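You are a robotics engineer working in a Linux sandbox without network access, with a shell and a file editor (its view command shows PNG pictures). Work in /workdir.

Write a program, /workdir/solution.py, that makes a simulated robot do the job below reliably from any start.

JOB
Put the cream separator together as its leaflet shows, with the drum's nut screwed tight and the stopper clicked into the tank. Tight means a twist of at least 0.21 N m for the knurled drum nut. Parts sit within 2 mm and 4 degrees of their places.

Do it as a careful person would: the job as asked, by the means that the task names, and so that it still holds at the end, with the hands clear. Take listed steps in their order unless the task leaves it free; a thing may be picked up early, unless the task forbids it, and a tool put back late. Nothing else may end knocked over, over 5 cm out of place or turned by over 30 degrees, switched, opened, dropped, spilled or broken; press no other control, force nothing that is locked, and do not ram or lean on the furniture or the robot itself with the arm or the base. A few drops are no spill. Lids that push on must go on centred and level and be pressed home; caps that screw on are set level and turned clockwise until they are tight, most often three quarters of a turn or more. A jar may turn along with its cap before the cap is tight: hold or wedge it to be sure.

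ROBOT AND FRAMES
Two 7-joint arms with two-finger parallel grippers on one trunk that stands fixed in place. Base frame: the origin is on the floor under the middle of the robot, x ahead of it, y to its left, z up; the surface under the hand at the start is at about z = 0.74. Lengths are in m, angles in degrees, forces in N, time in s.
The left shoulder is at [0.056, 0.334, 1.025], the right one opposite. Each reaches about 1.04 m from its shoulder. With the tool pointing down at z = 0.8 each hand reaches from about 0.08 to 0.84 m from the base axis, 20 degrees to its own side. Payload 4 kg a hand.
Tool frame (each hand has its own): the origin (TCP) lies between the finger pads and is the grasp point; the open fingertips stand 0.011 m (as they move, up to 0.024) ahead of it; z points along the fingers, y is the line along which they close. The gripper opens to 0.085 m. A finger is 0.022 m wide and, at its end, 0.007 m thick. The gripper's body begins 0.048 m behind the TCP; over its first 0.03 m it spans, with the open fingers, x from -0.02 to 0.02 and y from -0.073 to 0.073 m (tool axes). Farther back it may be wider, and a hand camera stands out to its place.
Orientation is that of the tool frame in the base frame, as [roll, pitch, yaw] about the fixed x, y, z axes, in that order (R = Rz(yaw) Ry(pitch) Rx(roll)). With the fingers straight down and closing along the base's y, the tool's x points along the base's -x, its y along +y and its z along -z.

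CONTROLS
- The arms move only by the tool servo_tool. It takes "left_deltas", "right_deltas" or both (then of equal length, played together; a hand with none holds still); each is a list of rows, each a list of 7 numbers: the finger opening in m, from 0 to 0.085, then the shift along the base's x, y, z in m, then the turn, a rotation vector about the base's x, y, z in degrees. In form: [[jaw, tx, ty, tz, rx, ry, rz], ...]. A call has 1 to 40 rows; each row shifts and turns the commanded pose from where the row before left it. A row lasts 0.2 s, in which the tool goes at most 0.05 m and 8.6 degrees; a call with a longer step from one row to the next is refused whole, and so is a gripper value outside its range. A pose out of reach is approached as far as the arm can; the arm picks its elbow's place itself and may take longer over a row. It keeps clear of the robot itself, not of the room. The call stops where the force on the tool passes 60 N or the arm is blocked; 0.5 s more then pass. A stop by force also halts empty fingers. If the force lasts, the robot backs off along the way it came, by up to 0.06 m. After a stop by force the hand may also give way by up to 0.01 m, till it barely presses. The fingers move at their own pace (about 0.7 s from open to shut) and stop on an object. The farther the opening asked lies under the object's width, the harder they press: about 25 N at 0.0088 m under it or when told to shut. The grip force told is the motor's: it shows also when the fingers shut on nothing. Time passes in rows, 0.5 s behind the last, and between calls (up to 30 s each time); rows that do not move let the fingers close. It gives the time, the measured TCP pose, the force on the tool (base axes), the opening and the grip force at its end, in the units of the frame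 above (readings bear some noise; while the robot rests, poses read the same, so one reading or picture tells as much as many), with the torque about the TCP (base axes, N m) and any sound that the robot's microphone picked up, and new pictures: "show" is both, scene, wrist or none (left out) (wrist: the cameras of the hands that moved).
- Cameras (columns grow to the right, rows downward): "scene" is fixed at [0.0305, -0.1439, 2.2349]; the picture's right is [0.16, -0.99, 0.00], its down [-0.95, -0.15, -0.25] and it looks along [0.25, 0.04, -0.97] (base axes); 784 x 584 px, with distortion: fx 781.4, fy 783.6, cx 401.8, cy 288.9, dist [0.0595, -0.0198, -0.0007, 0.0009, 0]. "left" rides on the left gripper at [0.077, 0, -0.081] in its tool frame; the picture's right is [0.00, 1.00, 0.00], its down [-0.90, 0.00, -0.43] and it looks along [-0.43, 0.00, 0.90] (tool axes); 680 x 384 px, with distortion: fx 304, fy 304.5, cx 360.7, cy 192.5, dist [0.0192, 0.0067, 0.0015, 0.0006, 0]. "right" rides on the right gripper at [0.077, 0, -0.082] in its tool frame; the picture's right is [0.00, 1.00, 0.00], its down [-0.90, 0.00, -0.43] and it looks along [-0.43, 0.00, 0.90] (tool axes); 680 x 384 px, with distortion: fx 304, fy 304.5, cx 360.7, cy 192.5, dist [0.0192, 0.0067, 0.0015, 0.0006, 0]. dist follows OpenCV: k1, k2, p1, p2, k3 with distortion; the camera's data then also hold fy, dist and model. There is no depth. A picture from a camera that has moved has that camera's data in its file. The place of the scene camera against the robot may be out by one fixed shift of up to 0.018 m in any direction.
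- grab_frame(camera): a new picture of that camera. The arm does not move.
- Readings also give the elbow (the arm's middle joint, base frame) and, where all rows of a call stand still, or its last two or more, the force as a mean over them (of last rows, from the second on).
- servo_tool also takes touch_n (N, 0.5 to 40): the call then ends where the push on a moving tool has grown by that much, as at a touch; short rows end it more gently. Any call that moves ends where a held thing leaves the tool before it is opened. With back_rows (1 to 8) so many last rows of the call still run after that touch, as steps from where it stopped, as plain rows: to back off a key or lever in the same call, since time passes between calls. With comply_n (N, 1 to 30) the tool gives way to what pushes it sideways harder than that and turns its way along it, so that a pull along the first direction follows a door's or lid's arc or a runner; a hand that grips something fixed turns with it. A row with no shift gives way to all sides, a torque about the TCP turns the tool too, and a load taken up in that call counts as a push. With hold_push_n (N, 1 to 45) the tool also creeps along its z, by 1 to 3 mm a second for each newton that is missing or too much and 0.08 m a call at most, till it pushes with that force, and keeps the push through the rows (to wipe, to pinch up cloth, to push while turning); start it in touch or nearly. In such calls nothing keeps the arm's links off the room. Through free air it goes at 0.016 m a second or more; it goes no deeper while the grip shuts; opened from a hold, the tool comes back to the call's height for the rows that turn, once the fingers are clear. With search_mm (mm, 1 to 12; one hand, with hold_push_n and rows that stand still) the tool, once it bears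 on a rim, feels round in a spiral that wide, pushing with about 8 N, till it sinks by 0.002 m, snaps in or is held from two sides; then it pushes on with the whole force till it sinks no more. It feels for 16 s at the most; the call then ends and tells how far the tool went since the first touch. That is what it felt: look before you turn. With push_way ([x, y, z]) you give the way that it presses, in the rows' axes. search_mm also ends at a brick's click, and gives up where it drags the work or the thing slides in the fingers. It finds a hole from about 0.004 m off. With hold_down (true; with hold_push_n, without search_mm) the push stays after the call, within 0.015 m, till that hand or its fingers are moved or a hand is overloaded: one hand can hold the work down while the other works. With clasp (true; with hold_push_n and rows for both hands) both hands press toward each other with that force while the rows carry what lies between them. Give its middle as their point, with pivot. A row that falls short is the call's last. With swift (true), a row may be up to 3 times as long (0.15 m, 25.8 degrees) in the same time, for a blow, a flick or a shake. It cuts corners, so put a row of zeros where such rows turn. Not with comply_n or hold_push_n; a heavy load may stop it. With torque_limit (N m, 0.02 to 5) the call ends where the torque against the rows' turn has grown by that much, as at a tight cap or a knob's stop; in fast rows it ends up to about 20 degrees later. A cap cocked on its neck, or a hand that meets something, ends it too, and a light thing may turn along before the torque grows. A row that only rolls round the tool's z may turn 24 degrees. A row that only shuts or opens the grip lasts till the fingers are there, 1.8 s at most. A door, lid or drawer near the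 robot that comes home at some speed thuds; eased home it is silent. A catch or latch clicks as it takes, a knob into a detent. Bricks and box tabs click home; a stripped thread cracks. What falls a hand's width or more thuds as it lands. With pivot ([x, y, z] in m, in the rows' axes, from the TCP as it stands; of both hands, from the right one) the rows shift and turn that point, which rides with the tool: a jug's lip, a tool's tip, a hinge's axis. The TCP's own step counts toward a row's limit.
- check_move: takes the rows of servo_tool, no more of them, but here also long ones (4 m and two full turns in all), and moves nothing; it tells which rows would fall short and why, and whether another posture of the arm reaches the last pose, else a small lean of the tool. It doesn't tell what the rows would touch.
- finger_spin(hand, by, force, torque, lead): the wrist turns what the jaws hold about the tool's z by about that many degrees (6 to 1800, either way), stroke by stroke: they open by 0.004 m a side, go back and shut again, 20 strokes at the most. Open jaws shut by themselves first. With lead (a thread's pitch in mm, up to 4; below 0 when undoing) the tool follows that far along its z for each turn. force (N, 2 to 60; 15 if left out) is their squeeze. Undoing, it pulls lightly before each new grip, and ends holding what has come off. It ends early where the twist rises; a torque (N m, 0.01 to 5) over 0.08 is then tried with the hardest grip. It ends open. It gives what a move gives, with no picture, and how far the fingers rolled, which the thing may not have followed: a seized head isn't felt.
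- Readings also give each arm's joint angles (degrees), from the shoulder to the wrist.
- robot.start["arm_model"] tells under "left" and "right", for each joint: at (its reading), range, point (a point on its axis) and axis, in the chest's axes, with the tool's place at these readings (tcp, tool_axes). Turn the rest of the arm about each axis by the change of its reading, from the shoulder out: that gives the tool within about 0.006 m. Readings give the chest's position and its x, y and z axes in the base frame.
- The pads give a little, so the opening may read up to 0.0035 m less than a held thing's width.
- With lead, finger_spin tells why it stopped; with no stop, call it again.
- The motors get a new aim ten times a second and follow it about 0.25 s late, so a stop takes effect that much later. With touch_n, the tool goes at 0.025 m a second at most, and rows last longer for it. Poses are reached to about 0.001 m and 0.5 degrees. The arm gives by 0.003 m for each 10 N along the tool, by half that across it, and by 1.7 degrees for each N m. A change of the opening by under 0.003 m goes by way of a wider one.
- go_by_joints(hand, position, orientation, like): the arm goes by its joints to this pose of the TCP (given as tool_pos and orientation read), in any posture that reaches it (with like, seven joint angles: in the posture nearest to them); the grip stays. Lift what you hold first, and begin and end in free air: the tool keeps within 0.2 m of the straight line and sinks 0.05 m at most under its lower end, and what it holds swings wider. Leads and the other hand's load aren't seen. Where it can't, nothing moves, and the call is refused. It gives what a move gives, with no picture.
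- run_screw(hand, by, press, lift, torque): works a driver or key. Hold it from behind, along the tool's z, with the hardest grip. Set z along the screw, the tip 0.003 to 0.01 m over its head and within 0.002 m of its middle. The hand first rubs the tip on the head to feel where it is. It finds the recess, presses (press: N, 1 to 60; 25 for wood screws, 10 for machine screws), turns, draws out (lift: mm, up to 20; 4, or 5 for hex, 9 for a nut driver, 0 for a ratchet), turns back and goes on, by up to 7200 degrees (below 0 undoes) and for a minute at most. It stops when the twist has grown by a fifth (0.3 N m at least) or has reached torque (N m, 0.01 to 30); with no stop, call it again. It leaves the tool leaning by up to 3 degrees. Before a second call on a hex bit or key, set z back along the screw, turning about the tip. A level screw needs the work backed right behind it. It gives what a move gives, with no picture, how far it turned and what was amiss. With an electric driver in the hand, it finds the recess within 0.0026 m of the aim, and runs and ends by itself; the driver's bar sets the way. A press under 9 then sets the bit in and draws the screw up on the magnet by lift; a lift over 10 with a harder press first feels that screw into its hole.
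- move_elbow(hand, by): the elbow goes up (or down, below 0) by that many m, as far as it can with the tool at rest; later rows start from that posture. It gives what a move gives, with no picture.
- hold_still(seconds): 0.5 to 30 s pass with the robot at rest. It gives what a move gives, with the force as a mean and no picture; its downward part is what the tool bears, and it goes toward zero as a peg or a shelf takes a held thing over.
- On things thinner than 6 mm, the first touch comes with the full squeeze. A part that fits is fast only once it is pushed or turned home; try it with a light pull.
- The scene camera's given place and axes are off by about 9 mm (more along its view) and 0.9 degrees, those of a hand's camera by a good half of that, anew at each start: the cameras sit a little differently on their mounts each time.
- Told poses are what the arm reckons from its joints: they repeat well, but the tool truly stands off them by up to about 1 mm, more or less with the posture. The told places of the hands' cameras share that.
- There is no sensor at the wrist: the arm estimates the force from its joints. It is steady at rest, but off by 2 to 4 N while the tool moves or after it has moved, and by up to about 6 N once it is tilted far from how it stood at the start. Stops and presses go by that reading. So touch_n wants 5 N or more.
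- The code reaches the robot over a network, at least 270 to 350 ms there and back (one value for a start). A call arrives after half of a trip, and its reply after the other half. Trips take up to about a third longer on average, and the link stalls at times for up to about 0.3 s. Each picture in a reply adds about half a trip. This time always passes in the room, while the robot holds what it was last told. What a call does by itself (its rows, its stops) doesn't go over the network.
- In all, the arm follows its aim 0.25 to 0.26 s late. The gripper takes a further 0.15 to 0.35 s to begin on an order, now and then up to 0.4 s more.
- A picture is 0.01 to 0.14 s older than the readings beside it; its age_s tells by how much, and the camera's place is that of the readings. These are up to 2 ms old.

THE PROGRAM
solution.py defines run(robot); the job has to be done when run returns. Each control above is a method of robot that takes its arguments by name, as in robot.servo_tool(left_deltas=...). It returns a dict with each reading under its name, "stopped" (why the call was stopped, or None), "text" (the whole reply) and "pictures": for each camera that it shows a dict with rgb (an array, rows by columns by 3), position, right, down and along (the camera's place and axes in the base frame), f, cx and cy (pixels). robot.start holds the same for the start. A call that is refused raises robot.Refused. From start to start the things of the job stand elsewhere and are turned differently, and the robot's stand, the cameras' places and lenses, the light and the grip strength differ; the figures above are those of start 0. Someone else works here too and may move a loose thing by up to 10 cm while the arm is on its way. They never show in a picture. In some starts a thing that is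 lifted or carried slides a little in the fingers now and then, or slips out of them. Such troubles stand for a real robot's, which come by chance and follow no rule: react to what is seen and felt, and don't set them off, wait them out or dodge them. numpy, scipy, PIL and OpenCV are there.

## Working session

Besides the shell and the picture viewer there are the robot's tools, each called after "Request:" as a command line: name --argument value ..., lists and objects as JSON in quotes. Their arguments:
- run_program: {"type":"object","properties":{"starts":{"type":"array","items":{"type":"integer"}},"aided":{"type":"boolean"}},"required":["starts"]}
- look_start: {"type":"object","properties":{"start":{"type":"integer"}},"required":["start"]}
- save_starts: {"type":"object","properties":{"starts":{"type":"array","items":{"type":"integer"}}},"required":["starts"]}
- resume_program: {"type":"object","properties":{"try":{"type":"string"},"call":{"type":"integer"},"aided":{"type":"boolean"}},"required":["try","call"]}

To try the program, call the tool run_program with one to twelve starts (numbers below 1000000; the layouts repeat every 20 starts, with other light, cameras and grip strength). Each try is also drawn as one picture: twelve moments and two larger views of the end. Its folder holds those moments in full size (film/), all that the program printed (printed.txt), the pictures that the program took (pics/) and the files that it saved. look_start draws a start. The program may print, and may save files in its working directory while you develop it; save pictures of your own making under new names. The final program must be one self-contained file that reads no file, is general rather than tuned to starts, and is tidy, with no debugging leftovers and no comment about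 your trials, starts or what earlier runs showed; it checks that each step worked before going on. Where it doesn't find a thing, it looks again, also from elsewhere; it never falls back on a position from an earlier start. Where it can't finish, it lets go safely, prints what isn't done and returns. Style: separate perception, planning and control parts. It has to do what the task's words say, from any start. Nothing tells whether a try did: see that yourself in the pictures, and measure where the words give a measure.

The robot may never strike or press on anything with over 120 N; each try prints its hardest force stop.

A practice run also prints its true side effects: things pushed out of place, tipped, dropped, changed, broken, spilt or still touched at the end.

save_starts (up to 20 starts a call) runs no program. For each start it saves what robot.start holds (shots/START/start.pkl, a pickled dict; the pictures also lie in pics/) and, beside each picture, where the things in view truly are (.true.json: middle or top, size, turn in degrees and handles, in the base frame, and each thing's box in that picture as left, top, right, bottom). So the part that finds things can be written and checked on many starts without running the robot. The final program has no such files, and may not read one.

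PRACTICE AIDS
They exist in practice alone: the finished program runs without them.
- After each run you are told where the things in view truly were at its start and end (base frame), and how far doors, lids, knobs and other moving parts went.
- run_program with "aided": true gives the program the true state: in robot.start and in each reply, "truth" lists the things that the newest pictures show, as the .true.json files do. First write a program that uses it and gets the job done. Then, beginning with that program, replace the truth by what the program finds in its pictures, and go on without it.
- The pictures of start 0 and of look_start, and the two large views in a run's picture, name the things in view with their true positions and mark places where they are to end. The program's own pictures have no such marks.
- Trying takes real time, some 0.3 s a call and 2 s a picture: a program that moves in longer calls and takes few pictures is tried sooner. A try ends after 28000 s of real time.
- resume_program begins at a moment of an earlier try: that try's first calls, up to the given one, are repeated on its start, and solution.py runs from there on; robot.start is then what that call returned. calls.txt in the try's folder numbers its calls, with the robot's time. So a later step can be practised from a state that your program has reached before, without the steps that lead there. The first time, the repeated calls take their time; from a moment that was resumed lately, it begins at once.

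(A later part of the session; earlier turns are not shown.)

```bash
cd /workdir; ls; ls src dev; wc -l src/*.py; cat src/00_head.py src/10_parts.py
```

```text
dev
pics
runs
shots
solution.py
src
start0
v
dev:
base.py
collect.py
exp.py
g1.py
g2.py
g3.py
g4.py
g5.py
g6.py
geo.py
kin.py
lib.py
lib0.py
mont.py
t1.py
t2.py
t3.py
t4.py
t5.py
t6.py
t7.py
t8.py

src:
00_head.py
10_parts.py
20_view.py
30_fit.py
40_find.py
50_kin.py
70_arm.py
   58 src/00_head.py
   93 src/10_parts.py
  108 src/20_view.py
  138 src/30_fit.py
   77 src/40_find.py
   98 src/50_kin.py
   67 src/70_arm.py
  639 total
"""Puts the cream separator together in the order of its leaflet.

Perception matches turned-part models to the edges and colours in the hand cameras' pictures,
planning picks arm, grasp and path from the arm model and the things found, and control
carries the steps out and checks each of them.
"""
from dataclasses import dataclass, field, replace
from itertools import product

import cv2
import numpy as np
from scipy.spatial.transform import Rotation

MM = 0.001
TABLE = 0.74
UP = np.array([0.0, 0.0, 1.0])
DOWN = np.diag([-1.0, 1.0, -1.0])
SIDES = ("left", "right")


def turn(axis, degrees):
    return Rotation.from_euler(axis, degrees, degrees=True).as_matrix()


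def rotvec_matrix(v):
    """Rotation matrices (..., 3, 3) of rotation vectors (..., 3) in radians."""
    v = np.asarray(v, float)
    return Rotation.from_rotvec(v.reshape(-1, 3)).as_matrix().reshape(v.shape[:-1] + (3, 3))


def heading(degrees):
    a = np.radians(degrees)
    return np.stack([np.cos(a), np.sin(a), np.zeros_like(a)], -1)


def azimuth(v):
    return np.degrees(np.arctan2(v[..., 1], v[..., 0]))


def wrap(degrees):
    return (degrees + 180) % 360 - 180


def unit(v):
    return v / (np.linalg.norm(v, axis=-1, keepdims=True) + 1e-12)


def level_distance(a, b):
    return np.linalg.norm((a - b)[..., :2], axis=-1)


def at_height(p, z):
    return np.array([p[0], p[1], z])


def box_corners(low, high):
    return np.array(list(product(*zip(low, high))), float)


# ----------------------------------------------------------------------------------------------
# The parts
# ----------------------------------------------------------------------------------------------

class Shape:
    """A turned part, given by its section in mm: (radius, height) corners, clockwise from the top.

    `shown` corners lead the list and make visible edges; the `hidden` ones close the section.
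    `lines` are straight edges, and `blocks` boxes, of what stands out from the turned body.
    """

    def __init__(self, name, paint, shown, hidden=(), lines=(), blocks=()):
        self.name, self.paint = name, paint
        self.section = np.array([*shown, *hidden], float) * MM
        self.circles = self.section[:len(shown)]
        self.lines = np.reshape(lines, (-1, 2, 3)) * MM
        self.blocks = np.reshape(blocks, (-1, 2, 3)) * MM
        self.radius, self.height = self.section.max(0)
        self.sides = np.roll(self.section, -1, 0) - self.section
        self.normals = unit(self.sides[:, ::-1] * [-1, 1])
        self.skin = self.spread(40)

    def spread(self, count):
        """Points spread evenly over what faces up; the sides mirror the table's colour."""
        fine = (self.section[:, None] + np.linspace(0.01, 0.99, 50)[:, None] * self.sides[:, None]).reshape(-1, 2)
        area = np.cumsum(fine[:, 0] * np.repeat(self.sides[:, 0] * (self.normals[:, 1] > 0.4), 50))
        radius, z = fine[np.searchsorted(area, (np.arange(count) + 0.5) / count * area[-1])].T
        return radius[:, None] * heading(137.5 * np.arange(count)) + z[:, None] * UP


def channel(half_width, top):
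    """Edges and box of a spout's open channel, which points along the part's x."""
    lines = [[(64, s * y, top[0]), (132, s * y, top[1])] for s in (-1, 1) for y in (half_width, half_width - 3)]
    return dict(lines=lines, blocks=[[(60, -half_width, 4), (133, half_width, top[0])]])


HOUSING = Shape("housing", "blue", [(58, 75), (58, 95), (62, 95)], [(62, 70), (78, 6), (78, 0), (0, 0), (0, 75)],
                lines=[[(s * a[0], a[1], 5), (s * b[0], b[1], 5)] for s in (-1, 1)
                       for a, b in [((80, -10.5), (100, -10.5)), ((80, 10.5), (100, 10.5)), ((100, -10), (100, 10))]],
                blocks=[[(76, -10.5, 0), (100, 10.5, 8)], [(-100, -10.5, 0), (-76, 10.5, 8)]])
BASE = Shape("drum base", "grey", [(6.25, 88), (8, 85.5), (8, 31.5), (13.5, 27), (23, 18.5), (28.75, 18.5),
                                   (30.5, 13.5), (37, 13.5), (37, 0)], [(0, 0), (0, 88)])
RING = Shape("sealing ring", "red", [(31, 0), (31, 4.7), (36, 4.7), (36, 0)])
DISC = Shape("cone disc", "grey", [(8.75, 14), (15, 14), (29, 1.5), (29, 0)], [(27, 0), (14, 12), (8.75, 12)])
PARTING = Shape("parting disc", "grey", [(8.6, 32.5), (11.5, 32.5), (11.5, 14.5), (15, 14.5), (29, 1.5), (29, 0)],
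                [(27, 0), (14, 12), (8.6, 12)])
HOOD = Shape("drum hood", "grey", [(8.6, 56.5), (17, 56.5), (17.75, 41), (36.5, 24.5), (36.5, 0)],
             [(34, 0), (34, 23), (15, 40), (15, 53), (8.6, 53)])
NUT = Shape("drum nut", "yellow", [(8.4, 0), (8.4, 13), (15, 13), (15, 0)])
BLUE = Shape("blue spout", "blue", [(39.6, 8), (39.6, 24), (42.5, 24), (42.5, 12), (58, 12), (58, 42), (62, 42),
                                    (62, 8)], [(57, 8), (57, 0), (54, 0), (54, 8)], **channel(15, (24, 18)))
YELLOW = Shape("yellow spout", "yellow", [(28.6, 8), (28.6, 24), (31.6, 24), (31.6, 12), (58, 12), (58, 45), (62, 45),
                                          (62, 8)], [(57, 8), (57, 0), (54, 0), (54, 8)], **channel(10, (24, 18)))
CHAMBER = Shape("float chamber", "grey", [(24, 11), (24, 21.6), (27.2, 21.6), (27.2, 11), (58, 11), (58, 43), (62, 43),
                                          (62, 8)], [(57, 8), (57, 0), (0, 0), (0, 11)])
FLOAT = Shape("float", "red", [(7, 27.5), (7, 12.4), (22, 12.4), (22, 0)], [(0, 0), (0, 27.5)])
TANK = Shape("milk tank", "grey", [(5.6, 22), (5.6, 11), (57.6, 11), (87, 42), (87, 100), (90, 100), (90, 41)],
             [(60, 8), (57, 8), (57, 0), (0, 0), (0, 22)])
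STOPPER = Shape("stopper", "black", [(10, 116), (10, 99), (5, 96), (5, 22), (16, 14), (16, 0)], [(0, 0), (0, 116)])


@dataclass(eq=False)
class Body:
    """A shape at a pose: `p` is the middle of its foot and `R` its axes."""
    shape: Shape
    p: np.ndarray
    R: np.ndarray = field(default_factory=lambda: np.eye(3))
    match: float = 0.0

    @property
    def tilt(self):
        return np.degrees(np.arccos(min(1.0, self.R[2, 2])))

    @property
    def yaw(self):
        return azimuth(self.R[:, 0])

    def world(self, points):
        return points @ self.R.T + self.p

    def local(self, points):
        return (points - self.p) @ self.R

    def moved(self, step):
        """The body shifted by step[:3] and turned about its foot by the rotation vector step[3:]."""
        return replace(self, p=self.p + step[:3], R=rotvec_matrix(step[3:]) @ self.R)


def finger_tip(jaw):
    """How far the fingertips stand ahead of the TCP at this opening."""
    return np.sqrt(0.0571 ** 2 - (jaw / 2 - 0.005) ** 2) - 0.0325
```

```bash
cd /workdir; cat src/20_view.py src/30_fit.py
```

```text
# ----------------------------------------------------------------------------------------------
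# Perception: pictures
# ----------------------------------------------------------------------------------------------

CAMERA_PLACE = np.array([0.077, 0.0, -0.0812])
EDGE_WAYS = 8


@dataclass
class Camera:
    """What is learnt about a hand camera: its mount's error (shift, turn) and the hue it gives the table."""
    mount: np.ndarray = field(default_factory=lambda: np.zeros(6))
    table_hue: np.ndarray = field(default_factory=lambda: np.array([0.19, -0.235]))


def finger_hulls(jaw):
    """Convex pieces, in the tool frame, that cover the fingers at this opening."""
    half, tip = jaw / 2, finger_tip(jaw)
    pad = box_corners((-0.011, half, tip - 0.038), (0.011, half + 0.008, tip))
    heel = box_corners((-0.014, half + 0.002, tip - 0.052), (0.014, half + 0.017, tip - 0.036))
    knuckle = box_corners((-0.014, half + 0.012, tip - 0.062), (0.014, half + 0.032, tip - 0.046))
    root = box_corners((-0.02, 0.004, -0.082), (0.02, 0.062, -0.07))
    link = box_corners((-0.02, half + 0.001, tip - 0.052), (0.02, half + 0.014, tip - 0.04))
    pieces = [np.vstack([pad, heel]), np.vstack([heel, knuckle]), np.vstack([link, knuckle, root])]
    return [piece * [1, side, 1] for piece in pieces for side in (-1, 1)]


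class View:
    """An undistorted hand camera picture with its pose, edges and colours."""

    def __init__(self, picture, camera, tool_p, tool_R, jaw):
        self.camera, self.tool_p, self.tool_R, self.jaw = camera, tool_p, tool_R, jaw
        self.axes = Rotation.from_matrix(np.array([picture[k] for k in ("right", "down", "along")]).T).as_matrix()
        self.focal = np.array([picture["f"], picture.get("fy", picture["f"])])
        self.centre = np.array([picture["cx"], picture["cy"]])
        K = np.array([[self.focal[0], 0, self.centre[0]], [0, self.focal[1], self.centre[1]], [0, 0, 1]])
        self.size = np.array(picture["rgb"].shape[1::-1])
        maps = cv2.initUndistortRectifyMap(K, np.array(picture.get("dist", np.zeros(5))), None, K,
                                           tuple(self.size), cv2.CV_32FC1)
        self.rgb = cv2.remap(picture["rgb"], *maps, cv2.INTER_CUBIC, borderMode=cv2.BORDER_REPLICATE)
        self.framed = cv2.remap(np.ones(self.size[::-1], np.uint8), *maps, cv2.INTER_NEAREST)
        self.smooth = cv2.GaussianBlur(np.log(self.rgb + np.float32(25)), (0, 0), 0.7)
        self.edges = self.edge_maps()
        self.update()
        self.light = np.median(self.smooth[self.free])

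    def update(self):
        """Takes over the camera's latest mount."""
        self.R, self.eye = self.pose(self.camera.mount)
        free = self.framed.copy()
        for hull in finger_hulls(self.jaw):
            pixels = self.project(hull @ self.tool_R.T + self.tool_p)
            cv2.fillConvexPoly(free, cv2.convexHull(pixels.astype(np.int32)), 0)
        self.free = cv2.erode(free, np.ones((9, 9)), borderValue=0).astype(bool)

    def pose(self, mount):
        return self.axes @ rotvec_matrix(mount[3:]), self.tool_p + self.tool_R @ (CAMERA_PLACE + mount[:3])

    def project(self, points, mount=None):
        R, eye = (self.R, self.eye) if mount is None else self.pose(mount)
        seen = (points - eye) @ R
        return seen[..., :2] / np.maximum(seen[..., 2:], 0.005) * self.focal + self.centre

    def index(self, pixels):
        """Rows and columns of the nearest pixels; what is out of the picture lands on its border."""
        nearest = np.clip(pixels + 0.5, 0, self.size - 1).astype(int)
        return nearest[..., 1], nearest[..., 0]

    def sees(self, points):
        return self.free[self.index(self.project(points))]

    def across(self, points, tangents):
        """Pixels of edge points, and the edges' normals in the picture."""
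        pixels = self.project(points)
        along = unit(self.project(points + 1e-4 * tangents) - pixels)
        return pixels, along[:, ::-1] * [1, -1]

    def edge_maps(self):
        """For each direction, how clearly (0 to 255) an edge with that normal passes each pixel."""
        gx, gy = (cv2.Sobel(self.smooth, -1, *d, scale=1 / 8) for d in ((1, 0), (0, 1)))
        xx, xy, yy = (cv2.transform(a * b, np.ones((1, 3))) for a, b in ((gx, gx), (gx, gy), (gy, gy)))
        maps = []
        for a in np.arange(EDGE_WAYS) * np.pi / EDGE_WAYS:
            aligned = ((xx - yy) * float(np.cos(2 * a)) + 2 * xy * float(np.sin(2 * a))) / (xx + yy + 1e-9)
            strength = np.sqrt(xx + yy) * np.maximum(aligned, 0) ** 2
            maps.append((255 * strength / (strength + 0.04)).astype(np.uint8))
        return np.array(maps)

    def find_edges(self, pixels, normals, reach):
        """The offset along each normal to the likeliest edge within reach, and that edge's weight."""
        steps = np.arange(-reach - 1.5, reach + 1.51, 0.5)
        line = (pixels[:, None] + steps[:, None] * normals[:, None]).astype(np.float32)
        tangent = (normals[:, None, ::-1] * [1, -1]).astype(np.float32)
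        profile = sum(cv2.remap(self.smooth, line + s * tangent, None, cv2.INTER_LINEAR) for s in (-1, 0, 1)) / 3
        slope = np.linalg.norm(profile[:, 2:] - profile[:, :-2], axis=2)
        before, here, after = slope[:, :-2], slope[:, 1:-1], slope[:, 2:]
        offsets = steps[2:-2] + 0.25 * (before - after) / np.minimum(before - 2 * here + after, -1e-6)
        clear = np.where((here >= before) & (here > after), here ** 2 / (here ** 2 + 0.03 ** 2), 0)
        best = np.argmax(clear * here ** 0.3 * np.exp(-(steps[2:-2] / reach) ** 2), 1)
        rows = np.arange(len(pixels))
        return np.clip(offsets[rows, best], -reach - 1, reach + 1), clear[rows, best]

    def hues(self, points):
        """Log colour ratios (red and blue against green) and log brightness where the points are seen."""
        colour = self.smooth[self.index(self.project(points))]
        return colour[..., ::2] - colour[..., 1:2], colour.mean(-1)


# ----------------------------------------------------------------------------------------------
# Perception: matching models to pictures
# ----------------------------------------------------------------------------------------------

def hides(body, points, eye):
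    """Which of the points the body's turned surface hides from the eye."""
    shape = body.shape
    start = body.local(points)
    ray = unit(body.local(eye) - start)
    (nr, nz), level = shape.normals.T, (shape.normals * shape.section).sum(1)
    rest, climb = level - nz * start[:, 2:], nz * ray[:, 2:]
    a = nr ** 2 * (ray[:, :2] ** 2).sum(1)[:, None] - climb ** 2
    b = nr ** 2 * (ray[:, :2] * start[:, :2]).sum(1)[:, None] + rest * climb
    c = nr ** 2 * (start[:, :2] ** 2).sum(1)[:, None] - rest ** 2
    root = np.sqrt(np.maximum(b * b - a * c, 0))
    t = (-b + np.array([root, -root])) / np.where(np.abs(a) < 1e-12, 1e-12, a)
    hit = start[:, None] + t[..., None] * ray[:, None]
    offset = np.stack([np.hypot(hit[..., 0], hit[..., 1]), hit[..., 2]], -1) - shape.section
    share = (offset * shape.sides).sum(-1) / (shape.sides ** 2).sum(-1)
    on_side = (np.abs((offset * shape.normals).sum(-1)) < 1e-6) & (share >= 0) & (share <= 1)
    return (on_side & (t > 0.5 * MM) & (t < np.linalg.norm(points - eye, axis=1)[:, None])).any((0, 2))


def uncovered(points, view, bodies):
    seen = np.ones(len(points), bool)
    for body in bodies:
        middle, rays = body.world(UP * body.shape.height / 2) - view.eye, unit(points - view.eye)
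        near = seen & (np.linalg.norm(np.cross(rays, middle), axis=1) < np.hypot(body.shape.radius, body.shape.height / 2))
        if near.any():
            seen[near] = ~hides(body, points[near], view.eye)
    return seen


def along(start, end, spacing):
    count = int(np.linalg.norm(end - start) / spacing) + 1
    return start + (np.arange(count)[:, None] + 0.5) / count * (end - start), np.tile(unit(end - start), (count, 1))


def outline(body, view, others=(), lines=True):
    """Points and tangents, in the body's frame, of its edges and silhouette that the view shows."""
    shape, eye = body.shape, body.local(view.eye)
    spacing = max(2 * MM, shape.radius / 9)
    runs = [along(*line, spacing / 2) for line in shape.lines] if lines else []
    for radius, z in shape.circles:
        angles = np.linspace(0, 360, max(12, int(2 * np.pi * radius / spacing)), endpoint=False)
        runs.append((radius * heading(angles) + z * UP, heading(angles + 90)))
    for a, b, (nr, nz) in zip(shape.circles, shape.circles[1:], shape.normals):
        facing = (nr * a[0] + nz * (a[1] - eye[2])) / (max(nr, 1e-6) * np.hypot(*eye[:2]) + 1e-12)
        if abs(facing) < 1 and abs(a[1] - b[1]) > 3 * MM:
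            for way in heading(azimuth(eye) + np.degrees(np.arccos(facing)) * np.array([-1, 1])):
                runs.append(along(a[0] * way + a[1] * UP, b[0] * way + b[1] * UP, spacing))
    points, tangents = (np.vstack(column) for column in zip(*runs))
    seen = uncovered(body.world(points), view, [body, *others])
    return points[seen], tangents[seen]


def edge_scores(body, views, shifts, others=()):
    """For each shift of the body, how well (0 to 1) its outline lies on edges in the views."""
    total, count = np.zeros(len(shifts)), np.full(len(shifts), 10.0)
    for view in views:
        points, tangents = outline(body, view, others, lines=False)
        points = body.world(points)
        normals = view.across(points, tangents @ body.R.T)[1]
        ways = np.round(azimuth(normals) / 180 * EDGE_WAYS).astype(int) % EDGE_WAYS
        rows, columns = view.index(view.project(points + shifts[:, None]))
        free = view.free[rows, columns]
        total += (view.edges[ways, rows, columns] * free).sum(1) / 255
        count += free.sum(1)
    return total / count


def grid(half_width, step, heights=(0.0,)):
    ticks = np.arange(-round(half_width / step), round(half_width / step) + 1) * step
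    return np.array(list(product(ticks, ticks, heights)))


def best_shift(body, views, shifts, others=()):
    scores = edge_scores(body, views, shifts, others)
    return replace(body, p=body.p + shifts[scores.argmax()], match=scores.max())


@dataclass
class Sighting:
    """Outline points of a body (in its frame) paired with the edges that a view shows next to them."""
    view: View
    points: np.ndarray
    pixels: np.ndarray
    normals: np.ndarray
    weights: np.ndarray

    def errors(self, body, mount=None):
        return ((self.view.project(body.world(self.points), mount) - self.pixels) * self.normals).sum(1)


def sight(body, views, reach, others=(), lines=True):
    found = []
    for view in views:
        points, tangents = outline(body, view, others, lines)
        seen = view.sees(body.world(points))
        points, tangents = points[seen], tangents[seen]
        if len(points) >= 8:
            pixels, normals = view.across(body.world(points), tangents @ body.R.T)
            offsets, weights = view.find_edges(pixels, normals, reach)
            found.append(Sighting(view, points, pixels + offsets[:, None] * normals, normals, weights))
    return found


def robust_step(errors, weights, pull, spread, scale):
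    """The parameter step that best zeroes errors(step), outliers aside, held to `pull` by `spread`."""
    start = errors(np.zeros(len(spread)))
    J = np.array([(errors(step) - start) / 1e-6 for step in 1e-6 * np.eye(len(spread))]).T
    prior, step = 4.0 / spread ** 2, np.zeros(len(spread))
    for _ in range(5):
        w = weights / (1 + ((start + J @ step) / scale) ** 2) ** 2
        step = np.linalg.solve((J.T * w) @ J + np.diag(prior), prior * pull - (J.T * w) @ start)
    return step


def fit(body, views, spread, others=(), reaches=(4, 3, 2, 2), lines=True):
    """Moves the body onto the views' edges; `spread` tells how far (m, m, m, degrees...) it may be off."""
    spread = np.maximum(np.r_[spread[:3], np.radians(spread[3:])], 1e-6)
    gone = np.zeros(6)
    for reach in reaches:
        sightings = sight(body, views, reach, others, lines)
        if not sightings:
            return replace(body, match=0.0)
        weights = np.concatenate([s.weights for s in sightings])

        def errors(step):
            moved = body.moved(step)
            return np.concatenate([s.errors(moved) for s in sightings])

        step = robust_step(errors, weights, -gone, spread, reach / 2)
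        match = (weights * np.exp(-0.5 * errors(step) ** 2)).sum() / (len(weights) + 10)
        body, gone = replace(body.moved(step), match=match), gone + step
    return body
```

```bash
cd /workdir; cat src/40_find.py src/50_kin.py src/70_arm.py
```

```text
# ----------------------------------------------------------------------------------------------
# Perception: finding things
# ----------------------------------------------------------------------------------------------

TILE = 0.06


def learn_table(view):
    """Takes the camera's hue of the table from the brown that the view shows on it."""
    points = grid(0.25, 0.01) + [0.5, 0, TABLE]
    hue = view.hues(points[view.sees(points)])[0]
    for reach in (0.15, 0.08):
        near = np.linalg.norm(hue - view.camera.table_hue, axis=1) < reach
        if near.sum() > 50:
            view.camera.table_hue = np.median(hue[near], 0)


def painted(paint, view, points):
    """Whether the view shows that paint at the points; hues count from the table's."""
    hue, light = view.hues(points)
    red, blue = np.moveaxis(hue - view.camera.table_hue, -1, 0)
    neutral = (red > -0.3) & (red < -0.085) & (blue > 0.12)
    return {"blue": (red < -0.26) & (blue > 0.28), "red": red > 0.17, "yellow": blue < -0.13,
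            "grey": neutral, "black": neutral & (light < view.light - 0.25), "wood": np.hypot(red, blue) < 0.1}[paint]


def paint_scores(body, views, shifts, others=()):
    """For each shift of the body, the share of its surface that shows its paint."""
    total, count = np.zeros(len(shifts)), np.full(len(shifts), 2.0)
    for view in views:
        points = body.world(body.shape.skin)
        points = points[uncovered(points, view, [body, *others])] + shifts[:, None]
        free = view.sees(points)
        total += (painted(body.shape.paint, view, points) & free).sum(1)
        count += free.sum(1)
    return total / count


def calibrate(views, housing):
    """Sets the mount of the views' camera so that they agree on the housing, which is returned."""
    camera = views[0].camera
    spread = np.r_[0.02, 0.02, np.full(3, 6 * MM), np.radians(np.full(3, 0.6))]
    for half_width in (0.03, 0.008, 0.002):
        sightings = []
        for view in views:
            alone = best_shift(housing, [view], grid(half_width, half_width / 14, half_width * np.linspace(-0.7, 0.7, 9)))
            alone = fit(alone, [view], (0.005, 0.005, 0.005, 0, 0, 0), reaches=(2, 2), lines=False)
            if alone.match > 0.25:
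                sightings += sight(alone, [view], 1.5, lines=False)
        if len(sightings) < 3:
            return None
        weights = np.concatenate([s.weights for s in sightings])
        for scale in (30, 8, 2, 0.7):
            def errors(step):
                moved = replace(housing, p=housing.p + np.r_[step[:2], 0])
                return np.concatenate([s.errors(moved, camera.mount + step[2:]) for s in sightings])

            step = robust_step(errors, weights, -np.r_[0, 0, camera.mount], spread, scale)
            housing, camera.mount = replace(housing, p=housing.p + np.r_[step[:2], 0]), camera.mount + step[2:]
        for view in views:
            view.update()
    return fit(housing, views, (0.002, 0.002, 0, 0, 0, 0), reaches=(2,), lines=False)


def spot_housing(views):
    """A first, rough place of the housing from any one of the views, or None."""
    best = None
    for view, centre in product(views, grid(0.36, 3 * TILE) + [0.55, 0, TABLE]):
        body, shifts = Body(HOUSING, centre), grid(1.5 * TILE, 0.01)
        blue = shifts[paint_scores(body, [view], shifts) > 0.7]
        if len(blue):
            shifts = np.unique(np.round((blue[:, None] + grid(0.0025, 0.0025, (-0.008, 0, 0.008))) / 0.0025).reshape(-1, 3), axis=0)
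            found = best_shift(body, [view], shifts * 0.0025)
            best = found if best is None or found.match > best.match else best
    return best and Body(HOUSING, at_height(best.p, TABLE), match=best.match)


# ----------------------------------------------------------------------------------------------
# Planning: the arm
# ----------------------------------------------------------------------------------------------

WRIST_BACK = 0.309


@dataclass
class Pose:
    p: np.ndarray
    R: np.ndarray

    def shifted(self, by):
        return Pose(self.p + by, self.R)

    def lifted_to(self, z):
        return Pose(at_height(self.p, z), self.R)


def tool_axes(yaw, lean=0.0):
    """The tool pointing down, turned by yaw; a lean swings the wrist to the camera's side."""
    return turn("z", yaw) @ turn("y", -lean) @ DOWN


def split_turn(R):
    """A tool orientation as its yaw and the rotation vector of what lean is left."""
    quaternion = Rotation.from_matrix(R @ DOWN).as_quat()
    yaw = np.degrees(2 * np.arctan2(quaternion[2], quaternion[3]))
    return yaw, Rotation.from_matrix(turn("z", -yaw) @ R @ DOWN).as_rotvec()


class Kinematics:
    """One arm's model; all methods work on many postures at once."""

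    def __init__(self, start, side):
        model = start["arm_model"][side]
        chest, axes = np.array(start["chest position"]), np.array(start["chest axes"])
        self.zero = np.array(model["at"])
        self.low, self.high = np.array(model["range"]).T
        self.points = chest + np.array(model["point"]) @ axes
        self.axes = unit(np.array(model["axis"]) @ axes)
        self.tcp = chest + np.array(model["tcp"]) @ axes
        self.tool = Rotation.from_matrix((np.array(model["tool_axes"]) @ axes).T).as_matrix()
        self.shoulder, self.sense = self.points[1], np.sign(self.axes[0, 2])
        self.swivel = {"left": 0.0, "right": 20.0}[side]

    def forward(self, q):
        """The TCP, the tool's axes, and each joint's point and axis."""
        q = np.atleast_2d(q)
        turns = rotvec_matrix(np.radians(q - self.zero)[:, :, None] * self.axes)
        R, t = np.tile(np.eye(3), (len(q), 1, 1)), np.zeros((len(q), 3))
        points, axes = [], []
        for j in range(7):
            points.append(R @ self.points[j] + t)
            axes.append(R @ self.axes[j])
            R = R @ turns[:, j]
            t = points[-1] - R @ self.points[j]
        return R @ self.tcp + t, R @ self.tool, np.stack(points, 1), np.stack(axes, 1)

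    def approach(self, q, p, R, joints, rounds):
        """Moves these joints, as little as may be, toward the poses; gives the angles and their margin."""
        q = np.array(q, float)
        for _ in range(rounds):
            tcp, tool, points, axes = self.forward(q)
            error = np.hstack([p - tcp, 0.3 * Rotation.from_matrix(R @ tool.transpose(0, 2, 1)).as_rotvec()])
            J = np.concatenate([np.cross(axes, tcp[:, None] - points), 0.3 * axes], 2)[:, joints]
            step = np.linalg.solve(J @ J.transpose(0, 2, 1) + 1e-4 * np.eye(len(joints)), J @ error[:, :, None])[:, :, 0]
            q[:, joints] += np.degrees(step * np.minimum(1, 0.4 / (np.abs(step).max(1, keepdims=True) + 1e-9)))
            q[:, 3] = np.maximum(q[:, 3], 3.0)
        return q, np.abs(error).max(1) < 5e-4

    def margin(self, q):
        return np.minimum(q - self.low, self.high - q).min(-1)

    def inverse(self, poses):
        """Joint angles with the elbow up, and how far they are from their limits (below 0: out of reach)."""
        p, R = np.array([pose.p for pose in poses]), np.array([pose.R for pose in poses])
        q = np.tile([0.0, 30.0, self.swivel, 80.0, 0.0, 70.0, 0.0], (len(p), 1))
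        q[:, 0] = self.sense * azimuth(p - WRIST_BACK * R[:, :, 2] - self.shoulder) + self.swivel * 0.7
        q[:, 6] = self.sense * wrap(azimuth(R[:, :, 1]) - azimuth(self.forward(q)[1][:, :, 1]))
        q, reached = self.approach(q, p, R, [0, 1, 3, 4, 5, 6], 14)
        q[:, 6] = wrap(q[:, 6])
        return q, np.where(reached, self.margin(q), -1.0)

    def sweep(self, q, start, goal):
        """The turn about the vertical from start to goal, the way round that the wrist can go."""
        change = self.inverse([goal])[0][0] - q
        likely = self.sense * (change[0] + change[6] - 0.7 * change[2])
        return likely + wrap(split_turn(goal.R)[0] - split_turn(start.R)[0] - likely)


def between(start, goal, sweep, shares):
    """Poses on the straight way; what the hand holds turns about the vertical only, if it does in all."""
    (yaw, lean), end_lean = split_turn(start.R), split_turn(goal.R)[1]
    return [Pose(start.p + s * (goal.p - start.p),
                 turn("z", yaw + s * sweep) @ rotvec_matrix(lean + s * (end_lean - lean)) @ DOWN) for s in shares]


# ----------------------------------------------------------------------------------------------
# Control: one arm
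# ----------------------------------------------------------------------------------------------

OPEN = 0.085


class Arm:
    """Moves one arm, keeps its readings and its commanded pose, and takes its camera's pictures."""

    def __init__(self, robot, side):
        self.robot, self.side = robot, side
        self.kinematics, self.camera = Kinematics(robot.start, side), Camera()
        self.jaw = OPEN
        self.read(robot.start)
        self.aim = self.pose

    def read(self, reply):
        def value(name):
            return np.array(reply[f"{self.side}_{name}"], float)

        self.reply, self.stopped = reply, reply["stopped"]
        self.pose = Pose(value("tool_pos"), Rotation.from_euler("xyz", value("orientation"), degrees=True).as_matrix())
        self.width, self.force, self.q = float(value("gripper_width")), value("wrist_force"), value("joint angles")

    def view(self):
        return View(self.reply["pictures"][self.side], self.camera, self.pose.p, self.pose.R, self.width)

    def follow(self, poses, **options):
        """Takes the commanded pose through these, a row each; tells whether it got to the end."""
        rows = []
        for pose in poses:
            spin = Rotation.from_matrix(pose.R @ self.aim.R.T).as_rotvec(degrees=True)
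            rows.append([float(v) for v in (self.jaw, *(pose.p - self.aim.p), *spin)])
            self.aim = pose
        for first in range(0, len(rows), 40):
            self.read(self.robot.servo_tool(**{f"{self.side}_deltas": rows[first:first + 40]}, **options))
            if self.stopped or "hold_push_n" in options:
                self.aim = self.pose
            if self.stopped:
                return False
        return True

    def rows(self, start, goal, pace):
        """Poses from start to goal, eased in and out, at most `pace` apart."""
        sweep = self.kinematics.sweep(self.q, start, goal)
        angle = np.hypot(sweep, np.degrees(np.linalg.norm(split_turn(goal.R)[1] - split_turn(start.R)[1])))
        count = int(np.ceil(max(np.linalg.norm(goal.p - start.p) / pace, angle / 8.0, 0.5)))
        steps = np.ones(count) if count < 2 else np.r_[0.5, np.ones(count - 1), 0.5]
        return between(start, goal, sweep, np.cumsum(steps) / count)

    def move(self, goal, pace=0.045, **options):
        return self.follow(self.rows(self.aim, goal, pace), **options)

    def look(self, goal=None, pace=0.045):
        """The view from the goal, or from here."""
        self.follow((self.rows(self.aim, goal, pace) if goal else []) + [goal or self.aim], show="wrist")
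        return self.view()

    def swing(self, goal):
        """Goes by the joints into the elbow-up posture."""
        self.read(self.robot.go_by_joints(
            hand=self.side, position=goal.p.tolist(), like=self.kinematics.inverse([goal])[0][0].tolist(),
            orientation=Rotation.from_matrix(goal.R).as_euler("xyz", degrees=True).tolist()))
        self.aim = self.pose if self.stopped else goal
```

```bash
cd /workdir; cat dev/lib.py dev/collect.py dev/t7.py
```

```text
import glob,pickle,json,sys,time
for _f in sorted(glob.glob('/workdir/src/*.py')): exec(compile(open(_f).read(),_f,'exec'))
np.set_printoptions(precision=1,suppress=True,linewidth=170)
def start(i): return pickle.load(open(f'/workdir/shots/{i}/start.pkl','rb'))
def view_of(d,side,cam=None):
    return View(d['pictures'][side],cam or Camera(),np.array(d[side+'_tool_pos']),Rotation.from_euler('xyz',d[side+'_orientation'],degrees=True).as_matrix(),d[side+'_gripper_width'])
def pkl_view(f,cam,w=0.085):
    d=pickle.load(open(f,'rb'));v=View(d['pic'],cam,d['p'],d['R'],d.get('w',w));v.truth=d.get('truth');return v
def draw(v,bodies=(),scale=2,others=(),mask=True,gamma=.8,crop=None):
    im=cv2.resize((255*(v.rgb/255.)**gamma).astype('uint8'),None,fx=scale,fy=scale,interpolation=cv2.INTER_CUBIC)
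    if mask:
        m=cv2.resize(v.free.astype('uint8'),None,fx=scale,fy=scale,interpolation=cv2.INTER_NEAREST)
        cv2.drawContours(im,cv2.findContours(m,cv2.RETR_LIST,cv2.CHAIN_APPROX_NONE)[0],-1,(255,0,255),1)
    for b in bodies:
        P,T=outline(b,v,[o for o in list(others)+list(bodies) if o is not b])
        for p in v.project(b.world(P))[v.sees(b.world(P))]: cv2.circle(im,tuple(int(x) for x in ((p+.5)*scale-.5)*16),14,(0,255,0),-1,cv2.LINE_AA,4)
    if crop is not None:
        c=(v.project(crop[0])*scale).astype(int);r=crop[1];im=cv2.copyMakeBorder(im,r,r,r,r,0);c=np.clip(c,0,v.size*scale);im=im[c[1]:c[1]+2*r,c[0]:c[0]+2*r]
    return np.ascontiguousarray(im[::-1,::-1])
def sheet(ims,cols,out='/workdir/v/m.png',labels=None):
    ims=list(ims)
    if labels:
        for im,l in zip(ims,labels): cv2.putText(im,str(l),(4,16),0,.5,(255,255,0),1)
    ims+=[ims[0]*0]*(-len(ims)%cols)
    cv2.imwrite(out,np.vstack([np.hstack(ims[i:i+cols]) for i in range(0,len(ims),cols)])[:,:,::-1])
TN={'drum base':BASE,'red sealing ring':RING,'cone disc':DISC,'white parting disc':PARTING,'drum hood':HOOD,'blue skim milk spout':BLUE,'yellow cream spout':YELLOW,'white float chamber':CHAMBER,'red float':FLOAT,'milk tank':TANK,'knurled drum nut':NUT,'tank stopper':STOPPER}
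def tbody(t):
    sh=TN[t['name']];c=np.array(t['centre'],float);c[2]=t['foot_top_z'][0]
    if sh in(BLUE,YELLOW): c-=0.0355*heading(float(t['yaw']))
    b=Body(sh,c,turn('z',t['yaw']));b.ttilt=t['tilt'];return b
def truth(i):
    seen={}
    for f in glob.glob(f'/workdir/shots/{i}/**/*.true.json',recursive=True):
        for t in json.load(open(f))['things']: seen[(t['name'],tuple(t['centre']))]=t
    return [tbody(t) for t in seen.values() if t['name'] in TN]
SURV=sorted(glob.glob('/workdir/runs/01[34]_*/survey.pkl'))
def load_survey(f):
    d=pickle.load(open(f,'rb'));cams={k:Camera() for k in SIDES};V={}
    for k in SIDES:
        v0=view_of(d['start'],k,cams[k]);learn_table(v0)
        V[k]=[v0]+[view_of(r,k,cams[k]) for s,p,R,r in d['shots'] if s==k and np.linalg.norm(r[k+'_tool_pos']-p)<.01]
    T={}
    for r in [d['start']]+[s[3] for s in d['shots']]:
        for t in r['truth']: T[(t['name'],tuple(np.round(np.array(t['centre'])/.02)))]=t
    return d,V,list(T.values())

import pickle
def facing(target, shoulder, yaw, distance, lean):
    R = rotvec_matrix(np.radians(lean) * unit(np.cross(UP, shoulder - target))) @ tool_axes(yaw)
    return Pose(target - distance * R[:, 2], R)
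def survey_poses(K, H):
    s = -K.sense
    def P(x, y, z, yaw, lean=0): return Pose(np.array([x, s * y, z]), tool_axes(s * yaw, lean))
    rim = at_height(H, TABLE + HOUSING.height)
    return [P(0.36, 0.27, 1.08, 25), P(0.60, 0.25, 1.08, 20, 10), P(0.48, 0.22, 1.08, 90),
            *(facing(rim, K.shoulder, s * yaw, d, lean) for yaw, d, lean in ((20, 0.20, 15), (105, 0.12, 10), (190, 0.19, 15), (265, 0.12, 10))),
            P(0.42, 0.30, 1.08, 120)]
def run(robot):
    arms = [Arm(robot, s) for s in SIDES]
    views = [a.view() for a in arms]
    for v in views: learn_table(v)
    H = spot_housing(views).p
    data = {'start': robot.start, 'H': H, 'shots': []}
    arms[1].swing(Pose(np.array([0.38, -0.30, 1.10]), tool_axes(-90)))
    for arm in arms:
        poses = survey_poses(arm.kinematics, H)
        if arm.side == 'left': arm.swing(poses[0])
        for pose in poses:
            arm.look(pose)
            data['shots'].append((arm.side, pose.p, pose.R, dict(arm.reply)))
            if np.linalg.norm(arm.pose.p - pose.p) > 0.01: print('short'); break
    pickle.dump(data, open('survey.pkl', 'wb'))
exec(open('/workdir/dev/lib.py').read())
out={}
for f in SURV:
    d,V,T=load_survey(f);t0=time.time();o=[]
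    for k in SIDES:
        H=Body(HOUSING,d['H']);vs=[v for v in V[k] if v.sees(H.world(HOUSING.skin)).mean()>0.6]
        h=calibrate(vs,H);m=vs[0].camera.mount
        if h is None: o.append(f'FAIL {len(vs)}');continue
        o.append(f"{len(vs)} H{h.p[:2]*1000} {h.match:.2f} m{m[:3]*1000}{np.degrees(m[3:])}");out[f,k]=(m,h.p)
    print(f[-13:-11],*o,round(time.time()-t0,1))
pickle.dump(out,open('v/cal.pkl','wb'))
print([t for t in T if t['name'] not in TN])
```

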